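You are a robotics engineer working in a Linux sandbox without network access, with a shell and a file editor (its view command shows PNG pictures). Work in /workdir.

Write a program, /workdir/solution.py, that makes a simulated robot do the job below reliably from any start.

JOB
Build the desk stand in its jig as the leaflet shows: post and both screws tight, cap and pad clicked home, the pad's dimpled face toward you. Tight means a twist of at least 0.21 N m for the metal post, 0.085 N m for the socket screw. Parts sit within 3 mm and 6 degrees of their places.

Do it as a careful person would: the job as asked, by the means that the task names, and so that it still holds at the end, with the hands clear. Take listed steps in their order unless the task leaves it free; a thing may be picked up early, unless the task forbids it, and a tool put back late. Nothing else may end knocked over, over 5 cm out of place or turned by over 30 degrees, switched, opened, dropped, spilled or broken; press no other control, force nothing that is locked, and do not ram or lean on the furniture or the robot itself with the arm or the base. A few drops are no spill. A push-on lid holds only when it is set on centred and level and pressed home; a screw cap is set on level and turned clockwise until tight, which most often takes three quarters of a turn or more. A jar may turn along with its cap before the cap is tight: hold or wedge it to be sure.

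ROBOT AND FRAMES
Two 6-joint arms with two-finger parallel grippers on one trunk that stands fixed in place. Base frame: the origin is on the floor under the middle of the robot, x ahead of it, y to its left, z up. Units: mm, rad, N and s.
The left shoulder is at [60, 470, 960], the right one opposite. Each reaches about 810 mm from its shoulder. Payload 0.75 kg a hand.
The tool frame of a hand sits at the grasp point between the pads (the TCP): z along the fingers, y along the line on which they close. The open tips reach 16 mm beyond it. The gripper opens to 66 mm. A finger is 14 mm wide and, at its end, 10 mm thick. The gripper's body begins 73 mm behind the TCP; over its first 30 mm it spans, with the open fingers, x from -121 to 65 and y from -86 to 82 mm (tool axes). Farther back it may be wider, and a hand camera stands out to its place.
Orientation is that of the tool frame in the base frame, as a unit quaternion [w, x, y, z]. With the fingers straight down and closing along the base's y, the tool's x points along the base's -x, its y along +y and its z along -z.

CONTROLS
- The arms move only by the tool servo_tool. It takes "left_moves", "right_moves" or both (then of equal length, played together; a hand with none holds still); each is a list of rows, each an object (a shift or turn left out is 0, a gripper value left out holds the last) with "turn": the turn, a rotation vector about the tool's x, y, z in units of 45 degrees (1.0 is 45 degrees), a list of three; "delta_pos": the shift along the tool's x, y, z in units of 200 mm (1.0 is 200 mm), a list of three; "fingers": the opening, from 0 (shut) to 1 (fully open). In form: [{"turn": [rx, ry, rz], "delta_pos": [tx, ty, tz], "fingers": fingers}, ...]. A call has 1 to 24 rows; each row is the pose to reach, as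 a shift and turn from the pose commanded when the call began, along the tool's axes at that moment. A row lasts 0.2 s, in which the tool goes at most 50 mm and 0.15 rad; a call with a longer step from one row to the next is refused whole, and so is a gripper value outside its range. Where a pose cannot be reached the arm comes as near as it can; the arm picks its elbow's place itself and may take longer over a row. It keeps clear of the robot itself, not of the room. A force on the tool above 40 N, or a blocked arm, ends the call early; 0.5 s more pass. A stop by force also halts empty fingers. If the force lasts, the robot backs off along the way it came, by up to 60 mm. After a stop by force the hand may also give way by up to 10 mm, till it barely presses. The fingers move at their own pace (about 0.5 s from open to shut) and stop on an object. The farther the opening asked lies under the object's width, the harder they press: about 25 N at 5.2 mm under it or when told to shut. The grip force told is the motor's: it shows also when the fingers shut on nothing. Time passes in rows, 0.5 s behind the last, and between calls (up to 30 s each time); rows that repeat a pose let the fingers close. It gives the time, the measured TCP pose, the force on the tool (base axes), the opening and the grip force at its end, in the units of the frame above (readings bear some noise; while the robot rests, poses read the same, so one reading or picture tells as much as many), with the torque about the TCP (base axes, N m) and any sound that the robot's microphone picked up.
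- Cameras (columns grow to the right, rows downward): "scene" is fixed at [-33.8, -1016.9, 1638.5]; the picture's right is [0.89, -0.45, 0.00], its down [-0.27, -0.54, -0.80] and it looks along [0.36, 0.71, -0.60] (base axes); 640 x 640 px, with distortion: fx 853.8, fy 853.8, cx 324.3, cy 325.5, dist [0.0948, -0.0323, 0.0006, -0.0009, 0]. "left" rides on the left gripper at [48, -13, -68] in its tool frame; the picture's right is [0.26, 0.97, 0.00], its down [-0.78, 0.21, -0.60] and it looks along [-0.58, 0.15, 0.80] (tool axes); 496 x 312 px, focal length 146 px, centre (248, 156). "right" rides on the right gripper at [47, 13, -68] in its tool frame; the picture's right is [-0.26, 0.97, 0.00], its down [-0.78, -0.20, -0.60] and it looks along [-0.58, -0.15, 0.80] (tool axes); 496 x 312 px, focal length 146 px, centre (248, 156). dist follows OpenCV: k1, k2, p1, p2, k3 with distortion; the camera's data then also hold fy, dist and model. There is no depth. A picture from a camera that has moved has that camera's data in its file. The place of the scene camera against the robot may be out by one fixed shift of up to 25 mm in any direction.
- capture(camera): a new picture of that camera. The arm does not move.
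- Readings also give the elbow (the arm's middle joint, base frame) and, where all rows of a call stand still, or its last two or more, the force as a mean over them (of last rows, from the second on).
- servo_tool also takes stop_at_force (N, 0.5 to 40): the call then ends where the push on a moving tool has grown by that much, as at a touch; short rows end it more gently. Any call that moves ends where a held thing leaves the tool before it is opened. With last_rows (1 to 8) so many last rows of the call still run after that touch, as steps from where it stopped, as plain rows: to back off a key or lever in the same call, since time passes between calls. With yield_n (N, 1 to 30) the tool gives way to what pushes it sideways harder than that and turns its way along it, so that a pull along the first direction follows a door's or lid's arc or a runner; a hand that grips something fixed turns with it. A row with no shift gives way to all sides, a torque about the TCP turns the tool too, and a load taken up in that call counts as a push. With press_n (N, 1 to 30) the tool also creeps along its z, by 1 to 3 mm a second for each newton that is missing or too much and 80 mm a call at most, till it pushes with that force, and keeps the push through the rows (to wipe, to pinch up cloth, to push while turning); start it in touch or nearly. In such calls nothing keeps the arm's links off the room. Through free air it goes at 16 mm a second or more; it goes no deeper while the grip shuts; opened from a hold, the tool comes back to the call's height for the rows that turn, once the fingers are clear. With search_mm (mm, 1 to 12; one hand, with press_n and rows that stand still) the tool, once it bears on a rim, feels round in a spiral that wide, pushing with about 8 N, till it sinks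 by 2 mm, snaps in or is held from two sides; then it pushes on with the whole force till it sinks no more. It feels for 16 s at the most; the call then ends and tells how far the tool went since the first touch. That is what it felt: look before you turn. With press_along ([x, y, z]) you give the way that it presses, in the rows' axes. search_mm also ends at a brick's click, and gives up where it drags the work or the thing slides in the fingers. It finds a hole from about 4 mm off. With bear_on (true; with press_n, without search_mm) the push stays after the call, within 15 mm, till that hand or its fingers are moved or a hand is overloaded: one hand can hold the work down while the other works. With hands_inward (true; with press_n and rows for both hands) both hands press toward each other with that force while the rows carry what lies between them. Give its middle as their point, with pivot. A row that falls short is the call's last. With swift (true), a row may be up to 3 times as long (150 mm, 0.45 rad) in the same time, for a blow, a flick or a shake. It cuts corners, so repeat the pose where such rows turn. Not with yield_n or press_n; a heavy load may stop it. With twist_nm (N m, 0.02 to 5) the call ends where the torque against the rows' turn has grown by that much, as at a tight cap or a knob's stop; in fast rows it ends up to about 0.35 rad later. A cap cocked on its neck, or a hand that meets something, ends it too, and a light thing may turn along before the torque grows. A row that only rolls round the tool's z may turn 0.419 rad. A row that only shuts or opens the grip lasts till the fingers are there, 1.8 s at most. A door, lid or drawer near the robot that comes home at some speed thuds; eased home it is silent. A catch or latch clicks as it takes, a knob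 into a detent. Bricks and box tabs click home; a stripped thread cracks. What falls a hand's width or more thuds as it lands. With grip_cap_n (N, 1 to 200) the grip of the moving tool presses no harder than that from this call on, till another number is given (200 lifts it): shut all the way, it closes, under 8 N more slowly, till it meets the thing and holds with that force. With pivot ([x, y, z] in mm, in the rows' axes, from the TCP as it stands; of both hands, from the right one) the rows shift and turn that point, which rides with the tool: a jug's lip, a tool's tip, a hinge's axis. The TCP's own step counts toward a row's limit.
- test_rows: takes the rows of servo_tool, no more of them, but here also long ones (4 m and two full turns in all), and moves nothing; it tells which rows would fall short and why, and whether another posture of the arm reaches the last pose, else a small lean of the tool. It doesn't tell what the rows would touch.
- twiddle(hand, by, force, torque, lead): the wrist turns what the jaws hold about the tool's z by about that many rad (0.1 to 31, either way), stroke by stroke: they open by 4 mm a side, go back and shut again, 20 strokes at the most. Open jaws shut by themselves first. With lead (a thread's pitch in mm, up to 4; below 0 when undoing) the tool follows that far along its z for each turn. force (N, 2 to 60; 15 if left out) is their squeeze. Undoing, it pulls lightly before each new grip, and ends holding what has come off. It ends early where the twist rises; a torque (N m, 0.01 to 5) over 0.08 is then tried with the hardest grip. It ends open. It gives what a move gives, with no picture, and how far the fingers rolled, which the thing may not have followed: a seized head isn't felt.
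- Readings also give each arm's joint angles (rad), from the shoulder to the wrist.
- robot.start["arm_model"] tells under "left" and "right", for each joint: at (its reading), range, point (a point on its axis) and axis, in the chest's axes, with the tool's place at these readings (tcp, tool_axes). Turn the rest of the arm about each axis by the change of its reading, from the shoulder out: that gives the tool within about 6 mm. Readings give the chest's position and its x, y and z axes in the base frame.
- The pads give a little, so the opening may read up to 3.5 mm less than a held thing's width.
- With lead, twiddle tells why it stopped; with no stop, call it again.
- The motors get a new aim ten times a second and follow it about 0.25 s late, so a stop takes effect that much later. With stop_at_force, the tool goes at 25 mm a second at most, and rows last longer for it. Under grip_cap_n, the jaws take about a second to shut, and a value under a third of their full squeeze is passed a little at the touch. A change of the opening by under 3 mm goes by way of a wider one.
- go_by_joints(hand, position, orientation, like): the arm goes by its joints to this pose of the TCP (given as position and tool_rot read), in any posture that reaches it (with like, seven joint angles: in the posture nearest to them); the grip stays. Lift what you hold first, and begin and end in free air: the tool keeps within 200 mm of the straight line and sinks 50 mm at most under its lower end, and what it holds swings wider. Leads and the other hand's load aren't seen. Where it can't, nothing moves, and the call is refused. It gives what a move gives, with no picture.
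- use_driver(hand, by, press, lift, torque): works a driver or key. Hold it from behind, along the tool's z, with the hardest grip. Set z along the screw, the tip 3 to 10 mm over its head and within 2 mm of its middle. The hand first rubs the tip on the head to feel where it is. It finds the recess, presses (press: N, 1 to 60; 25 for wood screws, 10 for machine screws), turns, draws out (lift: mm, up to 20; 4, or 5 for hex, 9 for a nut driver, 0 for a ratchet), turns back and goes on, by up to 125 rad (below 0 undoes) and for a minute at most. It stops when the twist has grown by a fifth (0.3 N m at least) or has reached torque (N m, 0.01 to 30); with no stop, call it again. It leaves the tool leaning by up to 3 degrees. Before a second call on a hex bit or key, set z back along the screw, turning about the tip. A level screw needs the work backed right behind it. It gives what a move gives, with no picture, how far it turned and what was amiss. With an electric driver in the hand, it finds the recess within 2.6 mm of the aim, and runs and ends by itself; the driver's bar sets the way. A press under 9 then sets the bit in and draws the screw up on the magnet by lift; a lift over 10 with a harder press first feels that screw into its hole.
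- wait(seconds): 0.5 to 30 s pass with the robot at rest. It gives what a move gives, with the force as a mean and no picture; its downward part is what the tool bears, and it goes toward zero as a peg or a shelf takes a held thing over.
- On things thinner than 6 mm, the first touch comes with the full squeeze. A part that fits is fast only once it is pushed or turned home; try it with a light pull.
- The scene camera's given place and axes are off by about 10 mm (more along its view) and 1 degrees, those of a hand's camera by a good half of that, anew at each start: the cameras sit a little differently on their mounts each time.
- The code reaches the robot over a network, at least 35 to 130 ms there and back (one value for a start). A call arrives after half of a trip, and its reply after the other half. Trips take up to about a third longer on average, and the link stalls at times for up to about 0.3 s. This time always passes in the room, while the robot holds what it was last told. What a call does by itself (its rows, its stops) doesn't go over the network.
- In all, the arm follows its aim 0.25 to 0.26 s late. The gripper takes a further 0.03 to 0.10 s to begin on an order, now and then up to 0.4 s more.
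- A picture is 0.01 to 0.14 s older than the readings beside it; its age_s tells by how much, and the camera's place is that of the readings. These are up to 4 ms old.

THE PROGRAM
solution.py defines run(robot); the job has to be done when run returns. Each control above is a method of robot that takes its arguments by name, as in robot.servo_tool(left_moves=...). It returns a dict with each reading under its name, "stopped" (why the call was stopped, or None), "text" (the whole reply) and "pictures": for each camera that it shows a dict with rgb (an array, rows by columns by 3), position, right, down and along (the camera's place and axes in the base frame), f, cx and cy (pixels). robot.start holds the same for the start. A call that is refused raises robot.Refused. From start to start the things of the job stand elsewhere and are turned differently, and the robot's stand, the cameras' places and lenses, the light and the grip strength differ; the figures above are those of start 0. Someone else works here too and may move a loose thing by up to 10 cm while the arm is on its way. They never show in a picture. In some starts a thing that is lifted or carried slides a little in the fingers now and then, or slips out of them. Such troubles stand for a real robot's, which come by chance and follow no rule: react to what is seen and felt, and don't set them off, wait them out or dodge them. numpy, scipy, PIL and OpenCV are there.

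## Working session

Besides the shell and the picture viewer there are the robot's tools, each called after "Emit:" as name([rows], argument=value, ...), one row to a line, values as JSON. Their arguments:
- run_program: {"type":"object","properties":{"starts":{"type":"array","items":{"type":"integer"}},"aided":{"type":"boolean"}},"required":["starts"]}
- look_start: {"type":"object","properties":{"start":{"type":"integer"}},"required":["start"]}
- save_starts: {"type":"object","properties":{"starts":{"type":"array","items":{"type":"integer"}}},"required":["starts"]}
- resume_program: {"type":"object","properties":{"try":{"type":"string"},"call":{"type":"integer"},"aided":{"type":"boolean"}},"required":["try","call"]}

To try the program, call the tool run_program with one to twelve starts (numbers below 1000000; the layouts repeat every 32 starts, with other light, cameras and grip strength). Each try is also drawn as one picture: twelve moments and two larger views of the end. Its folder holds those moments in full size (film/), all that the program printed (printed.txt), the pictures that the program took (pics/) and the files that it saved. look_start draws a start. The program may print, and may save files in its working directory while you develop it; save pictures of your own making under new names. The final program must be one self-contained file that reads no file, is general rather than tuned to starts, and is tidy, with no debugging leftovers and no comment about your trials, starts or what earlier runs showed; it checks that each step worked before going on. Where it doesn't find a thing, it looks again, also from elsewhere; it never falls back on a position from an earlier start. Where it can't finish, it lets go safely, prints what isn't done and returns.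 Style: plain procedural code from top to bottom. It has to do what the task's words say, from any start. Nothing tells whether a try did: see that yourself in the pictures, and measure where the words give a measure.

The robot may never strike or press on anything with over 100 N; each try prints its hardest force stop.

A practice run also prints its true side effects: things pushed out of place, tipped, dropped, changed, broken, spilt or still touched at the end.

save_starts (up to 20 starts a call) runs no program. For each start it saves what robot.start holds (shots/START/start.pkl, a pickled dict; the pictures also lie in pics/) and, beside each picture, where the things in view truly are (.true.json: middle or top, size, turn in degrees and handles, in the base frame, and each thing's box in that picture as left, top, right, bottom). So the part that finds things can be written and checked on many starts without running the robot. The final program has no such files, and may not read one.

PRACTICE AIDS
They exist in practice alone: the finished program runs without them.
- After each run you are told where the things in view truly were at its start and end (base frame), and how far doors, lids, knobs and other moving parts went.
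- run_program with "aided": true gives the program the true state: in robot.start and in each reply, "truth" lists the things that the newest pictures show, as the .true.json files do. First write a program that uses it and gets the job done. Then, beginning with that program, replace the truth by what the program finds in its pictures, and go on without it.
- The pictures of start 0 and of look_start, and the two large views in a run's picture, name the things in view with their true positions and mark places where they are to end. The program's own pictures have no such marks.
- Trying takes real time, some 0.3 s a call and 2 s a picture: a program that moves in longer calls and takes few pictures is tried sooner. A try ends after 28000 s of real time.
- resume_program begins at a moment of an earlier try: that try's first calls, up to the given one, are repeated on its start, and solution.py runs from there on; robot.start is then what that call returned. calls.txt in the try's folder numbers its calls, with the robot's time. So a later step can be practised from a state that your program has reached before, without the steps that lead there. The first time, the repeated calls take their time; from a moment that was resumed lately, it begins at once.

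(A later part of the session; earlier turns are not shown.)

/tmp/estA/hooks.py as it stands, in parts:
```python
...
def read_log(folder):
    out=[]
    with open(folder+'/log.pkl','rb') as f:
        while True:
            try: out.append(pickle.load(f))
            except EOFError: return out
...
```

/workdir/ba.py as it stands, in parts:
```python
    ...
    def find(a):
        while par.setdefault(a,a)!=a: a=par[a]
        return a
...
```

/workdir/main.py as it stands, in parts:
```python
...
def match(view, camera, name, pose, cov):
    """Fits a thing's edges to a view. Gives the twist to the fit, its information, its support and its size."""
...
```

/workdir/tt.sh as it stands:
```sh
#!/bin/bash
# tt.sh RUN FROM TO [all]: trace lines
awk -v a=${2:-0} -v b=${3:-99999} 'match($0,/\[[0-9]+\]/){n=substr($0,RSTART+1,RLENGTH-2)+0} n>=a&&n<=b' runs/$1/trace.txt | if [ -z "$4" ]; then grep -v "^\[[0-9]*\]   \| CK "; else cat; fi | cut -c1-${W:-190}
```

```bash
cd /workdir && for s in 12 13 14 15 16 17 18 19 20 21; do echo "== $s"; grep -v "^\[[0-9]*\]   \|nylon\|CK\|RSS" runs/040_start$s/trace.txt | cut -c1-190 | tail -n 22 | grep -v "^s[0-9]"; done | head -c 22000
```

```text
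== 12
[73] NYLON 3 -7 tilt 24 gap 23.2 F 3.6 est[479 -26 794] err(-1.6 0.9 1.7) tilt 0 | est[ 294 -451  782] err(0.6 -1.1 0.4) tilt 1 0.73
[104] NYLON 6 -7 tilt 12 gap 22.6 F 8.3 est[488 -69 793] err(0.2 1.1 3.1) tilt 10 | est[ 291 -298  782] err(0.3 -0.1 2.1) tilt 10 0.71
[141] seen_close screw1 False [ 404. -108.  758.] 32 32 20 21 20 21 19 23 27 24 22 19 18 23 33  
[157] seen_close screw1 False [ 404. -108.  758.] 30 30 25 17 29 26 25 23 27 22 22 23 19 27 30  
[161] seen_close screw1 False [492. -22. 756.] 15 10 11 14 11 22 24 7 8 16 10 15 9 16 21  
[167] seen_close screw1 False [ 342. -214.  758.] 18 18 20 9 20 12 5 9 14 10 22 18 18 13 8  
[220] seen_close screw1 True [ 404. -108.  758.] 35 35 27 20 25 29 20 22 25 21 21 23 21 21 36  est[ 404 -109  758] err(-0.7 0.5 -0.0) tilt 0
[220] find_again screw1   est[ 404 -109  758] err(-0.7 0.5 -0.0) tilt 0
[225] approach screw1 False 0.31 est[ 405 -108  758] err(-0.1 0.9 0.0) tilt 0
[234] grasp screw1 right gap 8.7 F 32.3
[236] pick screw1   gap 8.7 est[ 406 -109  784] err(-0.2 1.2 0.0) tilt 0
[244] seen_close screw1 True [ 405. -108.  758.] 28 29 35 35 18 28 29 16 22 16 24 23 13 26 36 LYING est[ 399 -107  761] err(-10.6 1.0 6.9) tilt 78
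[244] find_again screw1   est[ 399 -107  761] err(-10.6 1.0 6.9) tilt 78
[244] PLAN screw1 right cost 8.9 tilt 54 w 9.6 LYING relay [ 290. -270.]
[248] approach screw1 True 0.37 est[ 401 -107  761] err(-8.9 0.6 6.9) tilt 78
[266] grasp screw1 right gap 8.1 F 32.1
[268] pick screw1   gap 8.1 est[ 402 -110  786] err(-9.1 -0.1 5.3) tilt 78
[278] !! FAIL raising the right arm fell short
[293] set_down screw1   est[ 406 -114  761] err(-6.1 -4.2 6.9) tilt 78
== 13
[78] NYLON 10 -7 tilt 36 gap 22.6 F 9.3 est[568 -23 790] err(2.0 -3.2 -0.3) tilt 0 | est[454  73 782] err(4.5 -3.4 1.1) tilt 3 0.68
[109] NYLON 3 -3 tilt 24 gap 23.1 F 3.9 est[566 -66 792] err(2.9 -2.7 2.1) tilt 6 | est[455   0 776] err(4.1 -1.8 1.5) tilt 6 0.63
[127] seen_close screw1 True [ 446. -114.  758.] 50 49 25 29 26 27 20 26 29 28 25 34 27 26 49  est[ 447 -113  758] err(92.6 313.8 8.0) tilt 0
[127] find_again screw1   est[ 447 -113  758] err(92.6 313.8 8.0) tilt 0
[131] approach screw1 True 0.57 est[ 448 -113  758] err(93.6 313.9 8.0) tilt 0
[140] grasp screw1 right gap 8.4 F 33.0
[142] pick screw1   gap 8.4 est[ 448 -112  785] err(94.0 314.7 34.6) tilt 0
[150] seen_close screw1 True [ 448. -113.  758.] 31 31 25 47 32 19 30 27 21 29 23 30 33 29 49 LYING est[ 436 -124  761] err(82.2 303.4 10.9) tilt 0
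[150] find_again screw1   est[ 436 -124  761] err(82.2 303.4 10.9) tilt 0
[150] !! FAIL raising no grip reaches the screw1
== 14
[81] NYLON 6 -3 tilt 24 gap 23.0 F 5.6 est[550  52 791] err(-1.6 9.0 1.1) tilt 3 | est[338 147 778] err(-3.7 7.0 1.9) tilt 3 0.70
[124] NYLON 10 -3 tilt 36 gap 22.8 F 8.5 est[546  10 791] err(0.2 8.6 0.4) tilt 4 | est[322 390 778] err(-10.8 2.8 1.2) tilt 4 0.68
[144] seen_close screw1 True [424. -94. 758.] 54 54 28 21 23 21 21 21 21 25 23 33 32 29 54  est[426 -96 758] err(1.6 5.3 -0.0) tilt 0
[144] find_again screw1   est[426 -96 758] err(1.6 5.3 -0.0) tilt 0
[150] approach screw1 True 0.56 est[425 -95 758] err(1.3 5.9 0.0) tilt 0
[162] grasp screw1 right gap 8.4 F 29.0
[164] pick screw1   gap 8.4 est[425 -94 785] err(1.3 6.0 -0.5) tilt 0
[174] seen_close screw1 True [425. -95. 758.] 21 22 12 18 17 31 50 31 23 24 24 18 20 21 52 LYING est[ 428 -103  761] err(15.4 0.7 6.9) tilt 78
[174] find_again screw1   est[ 428 -103  761] err(15.4 0.7 6.9) tilt 78
[174] PLAN screw1 right cost 6.9 tilt 54 w 9.6 LYING relay [ 335. -450.]
[178] approach screw1 True 0.59 est[ 420 -105  761] err(7.3 -0.9 6.9) tilt 78
[184] grasp screw1 right gap 8.7 F 29.1
[186] pick screw1   gap 8.7 est[ 420 -104  787] err(6.5 -0.3 6.3) tilt 79
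[200] set_down screw1   est[ 333 -451  750] err(5.4 5.4 -0.0) tilt 2
[205] seen_close screw1 True [ 333. -451.  750.] 51 49 20 22 23 26 23 25 27 28 21 19 21 22 51  est[ 335 -451  750] err(6.8 4.9 -0.0) tilt 0
[205] find_again screw1   est[ 335 -451  750] err(6.8 4.9 -0.0) tilt 0
[205] RAISED False est[ 335 -451  750] err(6.8 4.9 -0.0) tilt 0
== 15
[72] NYLON 3 -7 tilt 24 gap 23.0 F 4.0 est[592  97 793] err(-0.5 -2.4 2.1) tilt 7 | est[337 224 782] err(-2.4 5.5 -0.0) tilt 7 0.63
[112] NYLON 6 -7 tilt 36 gap 23.0 F 4.4 est[586  56 790] err(-1.0 -2.0 0.2) tilt 1 | est[337 390 783] err(-6.9 -2.0 -1.0) tilt 2 0.68
[157] seen_close screw1 True [ 360. -236.  750.] 48 47 26 24 24 24 21 23 22 26 26 27 25 27 49  est[ 360 -235  750] err(-2.9 -0.7 -0.0) tilt 0
[157] find_again screw1   est[ 360 -235  750] err(-2.9 -0.7 -0.0) tilt 0
[161] approach screw1 True 0.45 est[ 360 -235  750] err(-3.1 -0.9 -0.0) tilt 0
[173] grasp screw1 right gap 8.9 F 19.2
[175] SLID 0.45>0.51 screw1:0.51 in(4.4 -0.3 27.2) lean(-2.3 0.3)  est[ 362 -234  778] err(-3.0 -0.7 0.6) tilt 0
[175] pick screw1   gap 8.9 est[ 362 -234  778] err(-3.0 -0.7 0.6) tilt 0
[178] !! FAIL drop the right arm fell short
[191] set_down screw1   est[ 359 -236  750] err(-2.2 -0.7 0.0) tilt 0
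[195] seen_close screw1 True [ 359. -236.  750.] 50 50 23 26 23 24 24 24 26 25 24 29 27 25 51  est[ 359 -236  750] err(-2.1 -0.7 -0.0) tilt 0
[195] find_again screw1   est[ 359 -236  750] err(-2.1 -0.7 -0.0) tilt 0
[195] PLAN screw1 right cost 6.2 tilt 6 w 9.6  relay [ 320. -405.]
[199] approach screw1 True 0.43 est[ 359 -236  750] err(-2.0 -0.6 0.0) tilt 0
[205] grasp screw1 right gap 8.8 F 19.5
[207] pick screw1   gap 8.8 est[ 360 -235  776] err(-1.9 -1.3 -0.3) tilt 0
[224] set_down screw1   est[ 319 -406  750] err(-3.3 -1.1 -0.0) tilt 0
[228] seen_close screw1 True [ 319. -406.  750.] 54 53 23 25 28 20 28 31 31 31 28 23 26 23 52  est[ 319 -406  750] err(-2.8 -0.7 -0.0) tilt 0
[228] find_again screw1   est[ 319 -406  750] err(-2.8 -0.7 -0.0) tilt 0
[228] RAISED False est[ 319 -406  750] err(-2.8 -0.7 -0.0) tilt 0
== 16
[70] NYLON 10 -7 tilt 6 gap 22.8 F 9.4 est[496  89 793] err(3.0 2.2 1.2) tilt 6 | est[292 224 783] err(2.0 4.9 1.1) tilt 6 0.52
[108] NYLON 3 -3 tilt 18 gap 23.0 F 3.9 est[501  47 793] err(3.3 1.7 3.7) tilt 10 | est[291 178 779] err(4.8 2.2 3.3) tilt 9 0.54
[128] seen_close screw1 False [ 564. -190.  750.] 4 4 0 0 0 0 0 0 0 0 0 0 0 0 0  
[144] seen_close screw1 False [ 558. -112.  752.] 36 24 19 36 36 23 13 24 19 19 17 16 19 20 20  
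[148] seen_close screw1 False [ 514. -112.  756.] 29 29 23 23 25 23 39 26 28 25 26 25 32 35 29  
[153] seen_close screw1 False [ 544. -324.  756.] 24 24 39 24 20 21 24 38 29 24 22 16 25 21 12  
[206] seen_close screw1 True [ 558. -110.  752.] 39 26 21 28 40 24 20 23 15 22 20 14 19 23 38 LYING est[ 559 -111  753] err(-0.3 -5.9 7.9) tilt 78
[206] find_again screw1   est[ 559 -111  753] err(-0.3 -5.9 7.9) tilt 78
[206] !! FAIL drop no grip reaches the screw1
[212] seen_close screw1 True [ 559. -111.  753.] 40 26 19 36 40 23 17 25 17 20 23 21 17 21 41 LYING est[ 558 -111  753] err(-0.9 -5.9 7.9) tilt 78
[212] find_again screw1   est[ 558 -111  753] err(-0.9 -5.9 7.9) tilt 78
[212] !! FAIL raising no grip reaches the screw1
== 17
[67] NYLON 6 -3 tilt 36 gap 23.0 F 6.7 est[543   6 790] err(-2.8 6.3 -0.0) tilt 2 | est[276 299 778] err(-9.3 7.4 2.9) tilt 2 0.74
[102] NYLON 10 -3 tilt 24 gap 23.4 F 7.5 est[546 -36 796] err(-1.5 5.9 2.3) tilt 1 | est[ 322 -449  776] err(1.2 3.2 1.8) tilt 2 0.63
[122] seen_close screw1 True [296.  64. 750.] 50 50 23 26 26 28 27 27 25 24 25 24 26 22 50  est[296  64 750] err(-3.1 4.8 -0.0) tilt 0
[122] find_again screw1   est[296  64 750] err(-3.1 4.8 -0.0) tilt 0
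[126] approach screw1 True 0.38 est[297  64 750] err(-2.1 4.5 -0.0) tilt 0
[138] grasp screw1 left gap 8.6 F 33.1
[140] pick screw1   gap 8.6 est[298  63 777] err(-1.9 4.0 0.1) tilt 1
[149] seen_close screw1 False [297.  63. 750.] 3 3 6 1 14 13 1 2 2 3 1 2 0 1 0  
[165] seen_close screw1 True [297.  88. 752.] 36 24 35 26 23 18 19 24 22 23 28 24 20 36 36 LYING est[298  88 753] err(-11.3 7.3 6.9) tilt 78
[165] find_again screw1   est[298  88 753] err(-11.3 7.3 6.9) tilt 78
[165] PLAN screw1 left cost 11.1 tilt 78 w 9.6 LYING relay [271. 143.] lying
[169] approach screw1 False 0.30 est[299  88 753] err(-10.1 6.9 6.9) tilt 78
[173] seen_close screw1 False [299.  88. 753.] 35 25 31 24 21 20 15 22 22 15 27 23 14 36 35  
[189] seen_close screw1 False [297.  87. 752.] 33 26 28 25 23 21 20 22 21 23 28 23 19 34 34  
[194] seen_close screw1 True [313. -25. 760.] 30 26 27 15 14 38 27 22 30 30 23 27 15 23 37 LYING est[304 -40 761] err(-5.1 -121.3 14.9) tilt 78
[194] find_again screw1   est[304 -40 761] err(-5.1 -121.3 14.9) tilt 78
[194] PLAN screw1 left cost 6.6 tilt 54 w 9.6 LYING relay [275. 135.]
[200] approach screw1 True 0.39 est[305 -45 761] err(-3.7 -125.7 14.9) tilt 78
[208] !! FAIL raising the fingers missed the screw1
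== 18
[90] NYLON 6 -7 tilt 24 gap 23.1 F 5.4 est[522 -16 794] err(-13.7 9.0 0.7) tilt 0 | est[ 340 -404  783] err(-7.9 5.3 0.4) tilt 1 0.68
[114] FLAT est[ 342 -403  776] err(-7.3 5.4 0.3) tilt 0 23.1
[132] seen_close screw1 True [ 386. -112.  758.] 50 50 37 30 29 21 29 24 30 29 27 29 23 33 52  est[ 387 -111  758] err(-11.5 5.0 -0.0) tilt 0
[132] find_again screw1   est[ 387 -111  758] err(-11.5 5.0 -0.0) tilt 0
[136] approach screw1 True 0.54 est[ 387 -109  758] err(-11.4 7.4 -0.0) tilt 0
[154] grasp screw1 right gap 8.3 F 33.1
[156] pick screw1   gap 8.3 est[ 388 -108  785] err(-11.2 7.3 -0.5) tilt 1
[164] seen_close screw1 True [ 387. -108.  758.] 26 26 18 36 36 23 27 29 24 28 26 18 29 28 50 LYING est[ 379 -117  761] err(-11.6 5.2 7.9) tilt 78
[164] find_again screw1   est[ 379 -117  761] err(-11.6 5.2 7.9) tilt 78
[164] PLAN screw1 right cost 8.3 tilt 54 w 9.6 LYING relay [ 335. -450.]
[168] approach screw1 True 0.57 est[ 374 -122  761] err(-17.0 0.5 7.9) tilt 78
[177] grasp screw1 right gap 8.7 F 33.2
[179] pick screw1   gap 8.7 est[ 378 -123  789] err(-16.0 0.8 6.7) tilt 78
[196] set_down screw1   est[ 332 -450  750] err(-4.6 5.9 -0.0) tilt 0
[201] seen_close screw1 True [ 332. -450.  750.] 55 56 23 23 26 30 30 29 30 26 28 23 26 26 56  est[ 333 -450  750] err(-3.9 5.8 -0.0) tilt 0
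[201] find_again screw1   est[ 333 -450  750] err(-3.9 5.8 -0.0) tilt 0
[201] RAISED False est[ 333 -450  750] err(-3.9 5.8 -0.0) tilt 0
== 19
[76] NYLON 10 -7 tilt 24 gap 23.2 F 8.0 est[534  35 794] err(2.1 4.5 1.5) tilt 6 | est[324 254 782] err(0.5 6.6 1.1) tilt 6 0.66
[111] NYLON 3 -3 tilt 36 gap 24.0 F 2.8 est[536  -8 794] err(3.5 4.2 3.4) tilt 8 | est[ 341 -451  778] err(5.7 -0.1 4.1) tilt 6 0.65
[119] order go_by_joints RuntimeError('an arm was stopped') None
[138] seen_close screw1 True [334. -82. 758.] 41 42 27 24 21 25 14 18 26 23 22 24 26 27 42  est[335 -84 758] err(2.7 6.2 -0.0) tilt 0
[138] find_again screw1   est[335 -84 758] err(2.7 6.2 -0.0) tilt 0
[142] approach screw1 True 0.45 est[335 -86 758] err(2.8 4.1 0.0) tilt 0
[157] grasp screw1 right gap 8.8 F 33.0
[159] pick screw1   gap 8.8 est[334 -84 784] err(2.2 4.4 -1.4) tilt 1
[167] seen_close screw1 True [335. -86. 758.] 23 23 29 17 42 47 23 17 22 18 22 24 22 35 48 LYING est[334 -91 761] err(-0.1 -5.0 6.9) tilt 78
[167] find_again screw1   est[334 -91 761] err(-0.1 -5.0 6.9) tilt 78
[167] PLAN screw1 left cost 8.3 tilt 42 w 9.6 LYING relay [290.  75.]
[174] approach screw1 True 0.67 est[333 -90 761] err(-0.8 -4.1 6.9) tilt 78
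[192] grasp screw1 left gap 8.5 F 32.8
[194] pick screw1   gap 8.5 est[334 -91 786] err(-0.4 -4.7 5.1) tilt 81
[200] order go_by_joints Refused('it found no way there; nothing moved') None
[200] !! FAIL raising it found no way there; nothing moved
[215] set_down screw1   est[332 -90 761] err(0.2 -4.8 6.9) tilt 78
== 20
[78] NYLON 6 -3 tilt 24 gap 23.8 F 7.6 est[529  49 791] err(-5.3 0.3 0.4) tilt 2 | est[278 358 779] err(-10.6 6.6 -2.0) tilt 2 0.72
[116] NYLON 10 -3 tilt 36 gap 22.9 F 9.1 est[523   5 794] err(-4.2 -0.0 2.5) tilt 3 | est[ 277 -405  779] err(-2.6 -3.5 2.3) tilt 4 0.70
[136] seen_close screw1 True [438. 100. 750.] 42 42 18 19 23 20 20 20 22 19 20 17 19 18 42  est[438 100 750] err(-128.7 327.4 -0.0) tilt 0
[136] find_again screw1   est[438 100 750] err(-128.7 327.4 -0.0) tilt 0
[140] approach screw1 False 0.36 est[439 100 750] err(-128.2 326.8 0.0) tilt 0
[152] grasp screw1 left gap 8.8 F 33.5
[154] pick screw1   gap 8.8 est[439  99 775] err(-127.6 326.3 25.4) tilt 0
[162] seen_close screw1 False [439. 100. 750.] 2 2 10 7 16 4 7 5 12 21 13 5 15 16 0  
[178] seen_close screw1 False [418. 120. 752.] 37 24 14 19 23 13 21 20 16 24 18 13 36 31 35  
[183] seen_close screw1 False [419.  16. 760.] 23 21 27 20 15 30 22 16 24 14 19 27 17 19 29  
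[187] seen_close screw1 False [491. 114. 758.] 11 16 22 13 6 17 9 17 25 16 16 28 23 16 25  
[239] seen_close screw1 False [417. 119. 752.] 33 23 16 23 21 14 21 21 15 20 21 19 32 28 31  
[243] seen_close screw1 False [288. 340. 750.] 23 22 21 27 15 21 23 21 21 19 30 23 28 27 29  
[248] seen_close screw1 False [302.  14. 758.] 28 28 28 17 22 29 19 20 31 19 20 27 21 21 31  
[248] !! FAIL raising the screw1 is not to be seen
== 21
[75] NYLON 3 -7 tilt 12 gap 22.7 F 4.0 est[513  96 792] err(-3.6 5.0 2.7) tilt 12 | est[291 161 782] err(-5.0 5.7 3.1) tilt 20 0.61
[105] NYLON 6 -7 tilt 18 gap 23.2 F 6.2 est[513  51 793] err(-3.2 3.8 1.3) tilt 1 | est[291 162 782] err(-4.0 5.0 -0.0) tilt 1 0.48
[134] FLAT est[284 182 776] err(-3.5 3.6 0.1) tilt 180 23.1
[154] seen_close screw1 True [332. 154. 750.] 45 45 21 21 16 21 23 22 19 26 20 19 19 19 45  est[333 154 750] err(-27.9 91.6 -8.0) tilt 0
[154] find_again screw1   est[333 154 750] err(-27.9 91.6 -8.0) tilt 0
[158] approach screw1 True 0.44 est[334 153 750] err(-26.9 91.3 -8.0) tilt 0
[167] grasp screw1 left gap 8.2 F 32.8
[169] pick screw1   gap 8.2 est[335 151 778] err(-25.5 88.6 19.5) tilt 0
[177] seen_close screw1 True [334. 153. 750.] 15 15 12 7 15 14 8 15 20 21 22 17 38 37 38 LYING est[324 154 753] err(-37.1 91.8 -5.1) tilt 0
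[177] find_again screw1   est[324 154 753] err(-37.1 91.8 -5.1) tilt 0
[177] PLAN screw1 left cost 10.8 tilt 84 w 9.6 LYING relay [267. 304.] lying
[181] approach screw1 True 0.41 est[321 149 753] err(-7.6 10.3 6.9) tilt 78
[201] !! FAIL raising the fingers missed the screw1
```

```bash
cd /workdir && ls runs/040_start12/ | tr '\n' ' '; cat mp.py | head -40; cat dbg.py | head -60
```

```text
calls.txt ck_survey.pkl film film.png log.pkl o_0070_pick_nylon1.jpg o_0073_nylon.jpg o_0084_set_down_nylon1.jpg o_0101_pick_nylon2.jpg o_0104_nylon.jpg o_0118_set_down_nylon2.jpg o_0141_close_screw1.jpg o_0157_close_screw1.jpg o_0161_close_screw1.jpg o_0167_close_screw1.jpg o_0220_close_screw1.jpg o_0236_pick_screw1.jpg o_0244_close_screw1.jpg o_0268_pick_screw1.jpg o_0293_set_down_screw1.jpg pics printed.txt solution.py trace.txt """dev only: mp.py RUN:N RUN:N ... pictures from several runs"""
import sys,os; os.environ['OPENBLAS_NUM_THREADS']='1'
import hooks,cv2,numpy as np,functools
crop=eval(os.environ.get('C','(170,20,330,150)')); S=int(os.environ.get('S',3)); out=[]
@functools.lru_cache(1)
def caps(run): return [(n,r) for n,name,k,r in hooks.read_log('runs/'+run) if name=='capture']
for a in sys.argv[1:]:
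    if ':' in a: run,a=a.split(':'); run=run if '_' in run else os.environ.get('R','039')+'_start'+run
    m,r=min(caps(run),key=lambda c:abs(c[0]-int(a))); p=list(hooks.with_rgb(0,0,r)['pictures'].values())[0]['rgb']
    p=(255*(p/255)**float(os.environ.get('G',.7))).astype(np.uint8)[crop[1]:crop[3],crop[0]:crop[2]]
    p=cv2.resize(p,None,fx=S,fy=S,interpolation=cv2.INTER_CUBIC); cv2.putText(p,run[9:]+':'+str(m),(5,20),0,.7,(255,0,0),2); out.append(p)
    if 'T' in os.environ: print(run,m,[(t['name'][:9],[round(c) for c in t['centre']],t['tilt'],int(t['yaw'])) for t in r.get('truth') or [] if any(k in t['name'] for k in os.environ['T'].split(','))])
c=min(int(os.environ.get('N',3)),len(out)); out+=[0*out[0]]*(-len(out)%c)
cv2.imwrite('v/a.png',np.vstack([np.hstack(out[i:i+c]) for i in range(0,len(out),c)])[...,::-1])
import numpy as np, cv2, pickle, copy, time
import main as M
from main import *
from dev import sheet, truth, load
np.set_printoptions(suppress=True,precision=2,linewidth=170)
OFF={'foot plate':('foot',(0,6,-26)),'base dome':('dome',(0,0,-16.5)),'grip sleeve':('sleeve',(0,0,-40)),'metal post':('post',(0,0,-55.5)),'arm collar':('collar',(-20.5,0,-15.25)),'swivel arm':('arm',(-44.5,0,-16)),'pad holder':('holder',(-17,0,-16)),'post cap':('cap',(0,0,-7.5)),'sample charging pad':('pad',(0,0,-61.5)),'steel weight':('weight',(0,0,-3)),'nylon washer':('nylon',(0,0,-1)),'brass cup washer':('cup',(0,0,-2.75)),'socket screw':('screw',(0,0,-9))}
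def true_poses(T):
    out=[]
    for t in T:
        if t['name'] in OFF:
            k,o=OFF[t['name']]; P=at(*t['centre'],t['yaw']*DEG)@at(*o); P[2,3]=t['foot_top_z'][0]; out.append((k,P,t['tilt']))
    return out
def overlay(view,names=None,S=3,crop=None,extra=()):
    im=cv2.resize((255*(view['rgb']/255)**.7).astype(np.uint8),None,fx=S,fy=S,interpolation=cv2.INTER_CUBIC)
    cam=locate_camera(view['hand'])[0]
    for n,T in [(n,pose_of(n)) for n in (names or list(things)) if n in things]+list(extra):
        P=visible_edges(view,cam,n,T)[0]
        for u in (project(view,apply(invert(cam)@T,P))+.5)*S-.5: cv2.circle(im,(int(u[0]*8),int(u[1]*8)),7,(255,0,0),-1,cv2.LINE_AA,3)
    c,_=cv2.findContours((~view['free']).astype(np.uint8),cv2.RETR_LIST,cv2.CHAIN_APPROX_NONE)
    for k in c: cv2.polylines(im,[k*S+S//2],True,(0,80,255),1)
    return im if crop is None else im[crop[1]*S:crop[3]*S,crop[0]*S:crop[2]*S]
class Fake:
    def __init__(s,start): s.start=start
```

```bash
cd /workdir && python - <<'P'
import cv2,numpy as np,glob
fs=['runs/040_start12/o_0141_close_screw1.jpg','runs/040_start16/o_0144_close_screw1.jpg','runs/040_start17/o_0165_close_screw1.jpg','runs/040_start20/o_0178_close_screw1.jpg','runs/040_start21/o_0177_close_screw1.jpg','runs/040_start20/o_0136_close_screw1.jpg']
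ims=[cv2.imread(f) for f in fs]; print([i.shape for i in ims])
ims=[cv2.resize(i[100:450,130:600],None,fx=1,fy=1) for i in ims]
cv2.imwrite('v/a.png',np.vstack([np.hstack(ims[:3]),np.hstack(ims[3:])]))
P
```

```text
[(570, 720, 3), (570, 720, 3), (570, 720, 3), (570, 720, 3), (570, 720, 3), (570, 720, 3)]
```

View /workdir/v/a.png

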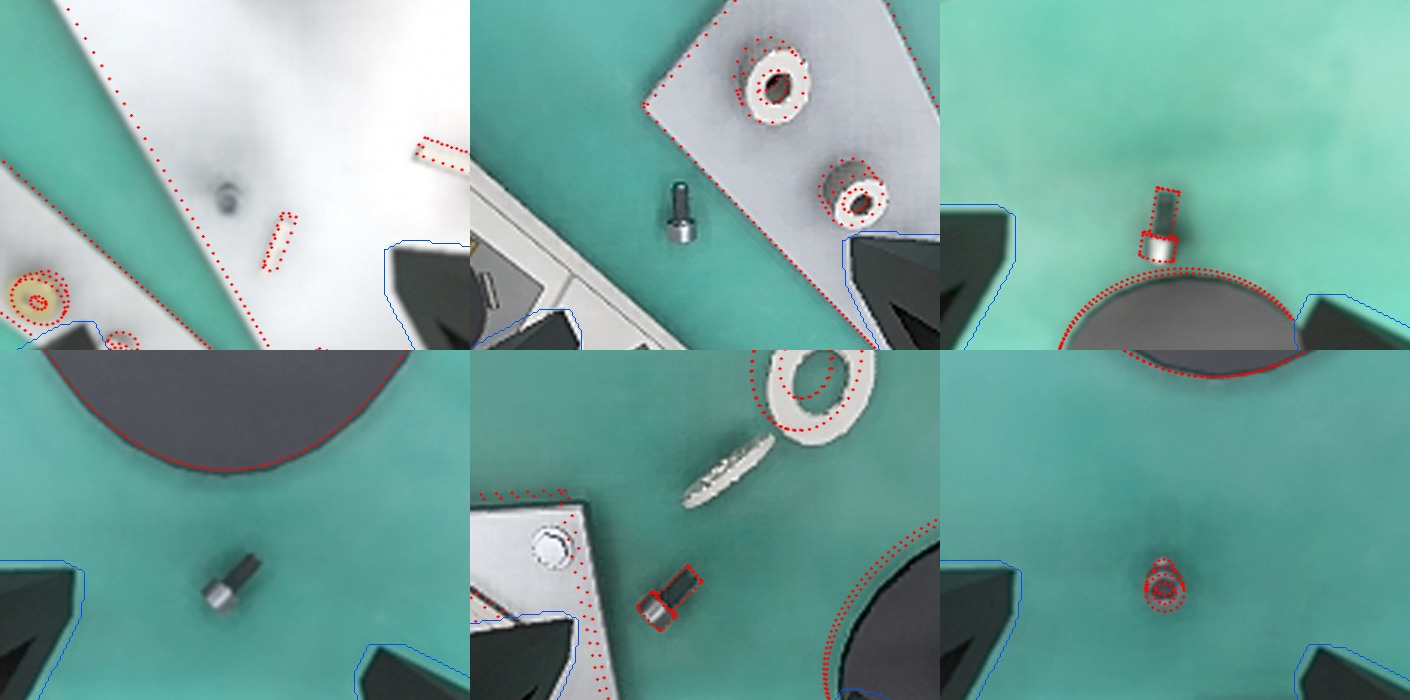

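```bash
cd /workdir && cat lg.py | head -30; python lg.py 040_start12 269 279 | cut -c1-260; python lg.py 040_start15 175 179 | cut -c1-260;  python lg.py 040_start19 195 201 | cut -c1-260
```

```text
"""dev only: lg.py RUN FROM TO: readings of the calls"""
import sys,hooks,numpy as np
np.set_printoptions(suppress=True,precision=1,linewidth=200)
for n,name,k,r in hooks.read_log('runs/'+sys.argv[1]):
    if int(sys.argv[2])<=n<=int(sys.argv[3]) and name!='capture':
        h=k.get('hand') or ('left' if 'left_moves' in k else 'right' if 'right_moves' in k else None)
        if h: last=h
        h=h or last
        print(n,name[:5],h[0],len(k.get(h+'_moves',[])),r.get('refused') or (np.array(r[h+'_position']),np.array(r[h+'_joint angles'])[[0,1,3,4,5,6]].round(2).tolist(),r[h+'_finger_gap'],r[h+'_force'],(r['stopped'] or '')[:200]))
269 servo r 24 (array([ 278.8, -268.5,  810. ]), [1.17, 0.58, 1.98, -0.67, 1.37, 2.7], 7.8, [-2.5, -3.9, 2.3], '')
270 servo r 4 (array([ 279. , -268.4,  808.6]), [1.17, 0.59, 1.98, -0.67, 1.37, 2.7], 7.8, [-1.4, -4.5, 3.0], '')
271 go_by r 0 (array([ 279.1, -267.8,  808. ]), [1.17, 0.59, 1.98, -0.67, 1.37, 2.7], 7.8, [-1.3, -0.5, -2.0], '')
272 wait r 0 (array([ 279.2, -267.7,  808. ]), [1.17, 0.58, 1.98, -0.67, 1.37, 2.7], 7.8, [-0.3, 0.1, -1.8], '')
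274 servo r 7 (array([ 279.2, -266.5,  807.3]), [1.17, 0.58, 1.98, -0.67, 1.36, 2.7], 7.8, [-1.5, -2.9, 2.3], '')
275 go_by r 0 (array([ 278.9, -266. ,  807.1]), [1.17, 0.58, 1.98, -0.67, 1.36, 2.7], 7.8, [-1.7, -1.3, -1.8], '')
276 wait r 0 (array([ 279.2, -266.1,  806.9]), [1.17, 0.58, 1.98, -0.67, 1.36, 2.7], 7.8, [-0.3, -1.7, -1.7], '')
277 go_by r 0 (array([ 279.3, -265.9,  807. ]), [1.17, 0.58, 1.98, -0.67, 1.36, 2.7], 7.8, [-1.1, -1.4, -0.3], '')
278 wait r 0 (array([ 279.3, -265.7,  807. ]), [1.17, 0.58, 1.98, -0.67, 1.36, 2.7], 7.8, [-0.6, -0.4, -1.4], '')
279 servo r 24 (array([ 428.2, -108.1,  804.6]), [0.67, 1.0, 0.85, 0.27, 1.61, 0.63], 7.8, [-9.7, -7.9, 2.5], '')
176 servo r 8 (array([ 344.5, -219.3,  788.7]), [0.67, 0.55, 1.77, 0.12, 1.07, 0.39], 8.9, [-33.7, -14.5, 14.0], '')
177 go_by r 0 (array([ 344. , -219.2,  788.7]), [0.67, 0.55, 1.77, 0.12, 1.08, 0.38], 8.9, [-3.5, -2.3, 1.2], '')
178 wait r 0 (array([ 344. , -219.2,  788.6]), [0.67, 0.55, 1.77, 0.12, 1.07, 0.38], 8.9, [-2.1, -1.8, -0.1], '')
179 servo r 13 (array([ 366. , -227.9,  801. ]), [0.71, 0.38, 2.01, -0.12, 0.67, 0.74], 8.9, [0.2, -0.2, 2.3], '')
195 servo l 24 (array([282.1,  61.7, 812.1]), [1.28, 0.91, 1.12, -0.5, 1.63, 2.44], 8.5, [0.4, -2.8, 1.7], '')
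196 servo l 4 (array([281.9,  62.1, 799.6]), [1.28, 0.93, 1.12, -0.5, 1.61, 2.45], 8.5, [-0.3, -0.9, 2.0], '')
198 servo l 6 (array([283.1,  64.2, 781.4]), [1.27, 0.97, 1.12, -0.49, 1.58, 2.46], 8.5, [-2.7, 8.3, 3.2], '')
199 go_by l 0 (array([284.2,  66.1, 786.9]), [1.28, 0.96, 1.12, -0.52, 1.6, 2.5], 8.5, [0.7, -0.4, -3.7], '')
200 go_by l 0 it found no way there; nothing moved
201 servo l 24 (array([336.5, -72.7, 864.9]), [0.94, 0.77, 1.18, 0.69, 0.9, 1.85], 8.5, [1.9, -2.4, 2.4], '')
```

```bash
cd /workdir && cat hooks.py; ./tt.sh 040_start21 177 205 all; ./tt.sh 040_start19 105 125 all; ./tt.sh 040_start18 45 70 all
```

```text
"""dev only: records calls, replays them offline"""
import pickle, os, json, cv2, numpy as np
from PIL import Image
class Refused(Exception): pass
class Recorder:
    def __init__(s,robot,first=0):
        s.robot=robot; s.start=robot.start; s.Refused=robot.Refused; s.n=first; s.file=open('log.pkl','wb'); s.truth=robot.start.get('truth')
        s.dump('start',{},robot.start)
    def dump(s,name,k,r):
        if r is not None:
            r=dict(r)
            if r.get('pictures') and name!='start': r['pictures']={c:dict(p,rgb=None,png=cv2.imencode('.png',p['rgb'],[cv2.IMWRITE_PNG_COMPRESSION,1])[1]) for c,p in r['pictures'].items()}
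        pickle.dump((s.n,name,k,r),s.file); s.file.flush()
    def __getattr__(s,name):
        def call(**k):
            s.n+=1
            try: r=getattr(s.robot,name)(**k)
            except s.Refused as e:
                s.dump(name,k,{'refused':str(e)}); raise
            if r.get('truth'): s.truth=r['truth']
            s.dump(name,k,r); return r
        return call
def read_log(folder):
    out=[]
    with open(folder+'/log.pkl','rb') as f:
        while True:
            try: out.append(pickle.load(f))
            except EOFError: return out
def with_rgb(folder,n,r):
    r=dict(r)
    if r.get('pictures'):
        r['pictures']={c:(p if p['rgb'] is not None else dict(p,rgb=cv2.imdecode(p['png'],1))) for c,p in r['pictures'].items()}
    return r
class Diverged(BaseException): pass
class Replay:
    Refused=Refused
    def __init__(s,folder,after=None):
        s.folder=folder; s.log=read_log(folder); s.start=s.log[0][3]; s.i=0; s.n=s.log[0][0]; s.truth=s.start.get('truth')
        if after is not None: s.i=[l[0] for l in s.log].index(after); s.n=after
    def __getattr__(s,name):
        def call(**k):
            s.i+=1
            if s.i>=len(s.log) or s.log[s.i][1]!=name: raise Diverged(s.n)
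            s.n,_,_,r=s.log[s.i]
            if 'refused' in r: raise Refused(r['refused'])
            if r.get('truth'): s.truth=r['truth']
            return with_rgb(s.folder,s.n,r)
        return call
[177]   look l 
[177] seen_close screw1 True [334. 153. 750.] 15 15 12 7 15 14 8 15 20 21 22 17 38 37 38 LYING est[324 154 753] err(-37.1 91.8 -5.1) tilt 0
[177] find_again screw1   est[324 154 753] err(-37.1 91.8 -5.1) tilt 0
[177] PLAN screw1 left cost 10.8 tilt 84 w 9.6 LYING relay [267. 304.] lying
[179]   look l screw1:0.42
[181]   look l screw1:0.41
[181] approach screw1 True 0.41 est[321 149 753] err(-7.6 10.3 6.9) tilt 78
[183]   look l screw1:0.37
[198]   settle 5 (0.9 -0.2 5.3) trim (-3.8 4.6 -5.0) stretch 410
[201] !! FAIL raising the fingers missed the screw1
[105]   settle 2 (0.1 0.5 0.1) trim (-0.6 0.5 1.3) stretch 548
[106] grasp nylon2 right gap 24.0 F 2.3
[108]   look r nylon2:0.45 in(3.2 -0.1 11.8) lean(0.3 0.3) 
[108] pick nylon2   gap 24.0 est[536  -8 794] err(3.5 4.2 3.4) tilt 8
[111]   look r nylon2:0.65 in(3.1 -0.1 11.5) lean(-1.2 0.7) 
[111] NYLON 3 -3 tilt 36 gap 24.0 F 2.8 est[536  -8 794] err(3.5 4.2 3.4) tilt 8 | est[ 341 -451  778] err(5.7 -0.1 4.1) tilt 6 0.65
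[113]   look r nylon2:0.65 in(3.2 -0.2 11.2) lean(-0.7 0.6) 
[119] order go_by_joints RuntimeError('an arm was stopped') None
[119] !! FAIL nylon an arm was stopped
[124]   look r nylon2:0.53 in(3.2 -0.2 10.9) lean(0.6 0.7) 
[46]   look r 
[48]   look r 
[50]   look r 
[52]   look r 
[52] CK survey 80 188
[52] RSS 270.792
[56]   look l nylon1:0.64
[58]   look l nylon1:0.63
[58] approach nylon1 True 0.63 est[511  27 766] err(-13.3 9.7 -0.1) tilt 0
[60]   look l nylon1:0.65
[69]   settle 3 (0.4 -0.4 -0.1) trim (-0.3 -0.2 0.9) stretch 556
```

```bash
cd /workdir && python - <<'P'
import hooks,numpy as np
for run,ns in (('040_start12',(269,270,274,275)),('040_start19',(198,199,200)),('040_start19',(117,118,119)),('040_start18',(69,70,71,72)),('040_start21',(184,185,186,187,198,199))):
  for n,name,k,r in hooks.read_log('runs/'+run):
    if n in ns: 
        t=r.get('text','') ; print(run,n,name,{a:(b if not isinstance(b,list) or len(b)<8 else len(b)) for a,b in k.items() if 'moves' not in a}, r.get('stopped'), '|', t[:t.find('time')][:330].replace('\n',' '), '|', [r.get(h+'_position') for h in('left','right')],[r.get(h+'_force') for h in('left','right')],[r.get(h+'_finger_gap') for h in('left','right')])
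P
python - <<'P'
import cv2
a=cv2.imread('/workdir/runs/040_start12/film.png'); print(a.shape)
P
ls runs/040_start12/film
```

```text
040_start12 269 servo_tool {} None |  | [[274.3, 474.9, 1054.3], [278.8, -268.5, 810.0]] [[0.3, -0.1, 0.1], [-2.5, -3.9, 2.3]] [66.2, 7.8]
040_start12 270 servo_tool {} None |  | [[274.3, 474.9, 1054.3], [279.0, -268.4, 808.6]] [[-0.3, 0.0, -0.3], [-1.4, -4.5, 3.0]] [66.2, 7.8]
040_start12 274 servo_tool {} None |  | [[274.3, 474.9, 1054.3], [279.2, -266.5, 807.3]] [[0.9, 0.3, 0.4], [-1.5, -2.9, 2.3]] [66.2, 7.8]
040_start12 275 go_by_joints {'hand': 'right', 'position': [281.6236033367866, -260.9060355507415, 812.6391759183705], 'like': [1.166, 0.585, 0.0, 1.981, -0.672, 1.36, 2.7], 'orientation': [0.3799424468756608, 0.4767257812315619, 0.7589122850641382, -0.2289725095945379]} None |  | [[274.3, 474.9, 1054.3], [278.9, -266.0, 807.1]] [[0.9, -0.3, 0.2], [-1.7, -1.3, -1.8]] [66.2, 7.8]
040_start19 198 servo_tool {} None |  | [[283.1, 64.2, 781.4], [269.8, -478.6, 1052.5]] [[-2.7, 8.3, 3.2], [1.5, -0.6, 0.3]] [8.5, 66.1]
040_start19 199 go_by_joints {'hand': 'left', 'position': [285.04433954313845, 57.11477720740287, 807.7962532964307], 'like': [1.274, 0.967, 0.0, 1.119, -0.494, 1.581, 2.464], 'orientation': [0.3161266677622663, -0.48898356679180255, 0.7995546649538942, 0.14721188500782972]} None |  | [[284.2, 66.1, 786.9], [269.8, -478.6, 1052.5]] [[0.7, -0.4, -3.7], [0.6, 0.0, -0.2]] [8.5, 66.1]
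040_start19 200 go_by_joints {'hand': 'left', 'position': [284.3431736175909, 65.6843537593033, 774.3206747937838], 'like': [1.274, 0.967, 0.0, 1.119, -0.494, 1.581, 2.464], 'orientation': [0.29868632435229125, -0.47353420653803624, 0.811406060810012, 0.16784528400908238]} None |  | [None, None] [None, None] [None, None]
040_start19 117 wait {'seconds': 0.5} None |  | [[275.8, 466.6, 1055.3], [331.2, -457.5, 766.9]] [[0.2, -0.1, 0.3], [2.1, -3.1, 23.8]] [38.0, 24.0]
040_start19 118 go_by_joints {'hand': 'right', 'position': [332.29427326877504, -456.8312839701304, 767.8945348283023], 'like': [-0.264, 0.531, 0.0, 2.108, 0.492, 1.068, 0.37], 'orientation': [-0.27117381762947146, 0.43632094976431046, 0.845225857182749, 0.14724822504436327]} None |  | [[275.8, 466.6, 1055.3], [330.9, -457.1, 767.1]] [[1.0, 0.1, 0.0], [3.5, -1.1, 7.9]] [38.0, 23.7]
040_start19 119 go_by_joints {'hand': 'right', 'position': [325.15892129546614, -455.9523005884158, 754.7151197948324], 'like': [-0.264, 0.531, 0.0, 2.108, 0.492, 1.068, 0.37], 'orientation': [-0.27478009267957026, 0.4462156731240562, 0.8374400382600842, 0.1551826538128564]} stopped (right hand): the force on the tool passed its limit at 45 N (the readings are from after the stop); the commanded pose is now the measured one |  | [[275.8, 466.6, 1055.3], [330.9, -457.4, 767.1]] [[2.4, -0.5, 0.0], [-0.7, 0.6, 5.0]] [38.0, 23.8]
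040_start18 69 wait {'seconds': 0.5} None |  | [[511.4, 6.0, 778.0], [274.8, -475.7, 1051.8]] [[0.5, -0.4, 1.5], [1.9, -0.6, -0.2]] [41.8, 66.4]
040_start18 70 servo_tool {'grip_cap_n': 3} None |  | [[511.5, 5.6, 777.2], [274.7, -475.7, 1051.8]] [[1.4, -3.4, 5.6], [1.4, 0.3, 0.2]] [33.5, 66.4]
040_start18 71 servo_tool {'grip_cap_n': 200} None |  | [[510.9, 4.9, 777.2], [274.7, -475.7, 1051.8]] [[1.8, -4.7, 5.1], [1.6, -0.1, 0.6]] [38.2, 66.4]
040_start18 72 servo_tool {} None |  | [[510.8, 6.3, 812.8], [274.6, -475.7, 1051.8]] [[2.3, -2.4, -4.3], [2.3, 0.0, -0.1]] [38.2, 66.4]
040_start21 184 go_by_joints {'hand': 'left', 'position': [338.87995767258445, 128.4340654025289, 793.3772827723614], 'like': [0.864, 0.524, 0.0, 1.855, 0.068, 0.635, 0.033], 'orientation': [0.06303369209986354, 0.38355691372950673, 0.9203673021883261, -0.042835460230257326]} None |  | [[333.2, 136.9, 776.2], [273.3, -472.4, 1053.6]] [[0.1, -0.1, -4.6], [1.0, -1.4, -0.4]] [27.8, 66.1]
040_start21 185 go_by_joints {'hand': 'left', 'position': [335.5079444337017, 135.4034699097349, 772.4320333004437], 'like': [0.864, 0.524, 0.0, 1.855, 0.068, 0.635, 0.033], 'orientation': [0.05095705208612538, 0.37570856713257633, 0.9240384647678508, -0.04898333446542395]} None |  | [[334.8, 133.8, 775.5], [273.3, -472.4, 1053.6]] [[-0.5, 1.8, 16.2], [-0.3, 0.0, 0.5]] [27.8, 66.1]
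040_start21 186 wait {'seconds': 0.5} None |  | [[334.8, 133.8, 775.4], [273.3, -472.4, 1053.6]] [[-1.0, 1.3, 16.9], [-0.4, -0.1, 0.3]] [27.8, 66.1]
040_start21 187 go_by_joints {'hand': 'left', 'position': [338.3578210085785, 129.9867719813945, 788.4298108287737], 'like': [0.866, 0.52, 0.0, 1.862, 0.07, 0.625, 0.028], 'orientation': [0.06315762135500307, 0.38335007575131586, 0.9204524615050704, -0.04267435290072021]} None |  | [[333.3, 136.3, 775.7], [273.3, -472.4, 1053.6]] [[-1.3, 1.6, -3.4], [0.7, 0.2, -0.9]] [27.8, 66.1]
040_start21 198 wait {'seconds': 0.5} None |  | [[334.3, 135.3, 775.2], [273.3, -472.4, 1053.6]] [[-2.5, 4.6, 24.5], [-0.4, 0.1, 0.0]] [27.8, 66.1]
040_start21 199 servo_tool {'grip_cap_n': 200} None |  | [[328.8, 129.6, 776.6], [273.3, -472.4, 1053.6]] [[-5.0, 3.1, 21.9], [0.7, 0.0, 0.1]] [0.0, 66.1]
(1000, 1280, 3)
00_0s.png
01_24s.png
02_42s.png
03_67s.png
04_119s.png
05_151s.png
06_191s.png
07_244s.png
08_291s.png
09_363s.png
10_432s.png
11_516s.png
```

```bash
cd /workdir && python - <<'P'
import hooks,numpy as np,re,collections,glob
for run,ns in (('040_start12',(270,274)),):
  for n,name,k,r in hooks.read_log('runs/'+run):
    if n in ns: 
        t=r.get('text',''); print(n,t[:200],'...',t[-500:])
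c=collections.Counter()
for run in sorted(glob.glob('runs/040_start*')):
  for n,name,k,r in hooks.read_log(run):
    for l in (r.get('text') or '').split('\n'):
        if not re.match(r'(left|right)_|time|chest',l): c[re.sub(r'[-\d.]+','#',l)[:170]]+=1
for l,k in c.most_common(12): print(k,l)
P
ls runs/040_start12/film/*
```

```text
270 time: 488.7
left_position: [274.3, 474.9, 1054.3]
left_tool_rot: [0.004, 0.01, 1.0, 0.024]
left_force: [-0.3, 0.0, -0.3]
left_moment: [-0.04, 0.02, -0.01]
left_finger_gap: 66.2
left_gripper_force: 0.1 ... 4, -4.5, 3.0]
right_moment: [-0.12, -0.01, -0.09]
right_finger_gap: 7.8
right_gripper_force: 31.9
right_joint angles: [1.166, 0.586, 0.0, 1.983, -0.674, 1.37, 2.7]
right_elbow: [145.0, -270.7, 1175.2]
right hand out of reach, approached as far as the arm can: row 1 (row 1: the arm would meet the robot's body; short by 8.0 mm and 0.0 rad)
right joints allow a turn about the tool's z of: [0.0, -1.92]
chest position: [-0.0, 0.0, 959.9]
chest axes: [[1.0, 0.0, 0.0], [0.0, 1.0, 0.0], [0.0, 0.0, 1.0]]
274 time: 491.8
left_position: [274.3, 474.9, 1054.3]
left_tool_rot: [0.004, 0.01, 1.0, 0.024]
left_force: [0.9, 0.3, 0.4]
left_moment: [0.01, -0.01, -0.02]
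left_finger_gap: 66.2
left_gripper_force: 0.1
l ... .5, -2.9, 2.3]
right_moment: [-0.19, -0.07, 0.01]
right_finger_gap: 7.8
right_gripper_force: 32.0
right_joint angles: [1.166, 0.585, 0.0, 1.981, -0.672, 1.36, 2.7]
right_elbow: [145.0, -270.7, 1175.2]
right hand out of reach, approached as far as the arm can: row 1 (row 1: the arm would meet the robot's body; short by 8.0 mm and 0.0 rad)
right joints allow a turn about the tool's z of: [0.0, -1.92]
chest position: [-0.0, 0.0, 959.9]
chest axes: [[1.0, 0.0, 0.0], [0.0, 1.0, 0.0], [0.0, 0.0, 1.0]]
656 taken
481 right joints allow a turn about the tool's z of: [#, #]
414 left joints allow a turn about the tool's z of: [#, #]
79 stops so far: #, the hardest at # N
2 right hand out of reach, approached as far as the arm can: row # (row #: the arm would meet the robot's body; short by # mm and # rad)
1 stopped (right hand): the force on the tool passed its limit at # N (the readings are from after the stop); the commanded pose is now the measured one
1 
1 stopped in row # (left hand): the held thing left the tool; the commanded pose is now the measured one
runs/040_start12/film/00_0s.png
runs/040_start12/film/01_24s.png
runs/040_start12/film/02_42s.png
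runs/040_start12/film/03_67s.png
runs/040_start12/film/04_119s.png
runs/040_start12/film/05_151s.png
runs/040_start12/film/06_191s.png
runs/040_start12/film/07_244s.png
runs/040_start12/film/08_291s.png
runs/040_start12/film/09_363s.png
runs/040_start12/film/10_432s.png
runs/040_start12/film/11_516s.png
```

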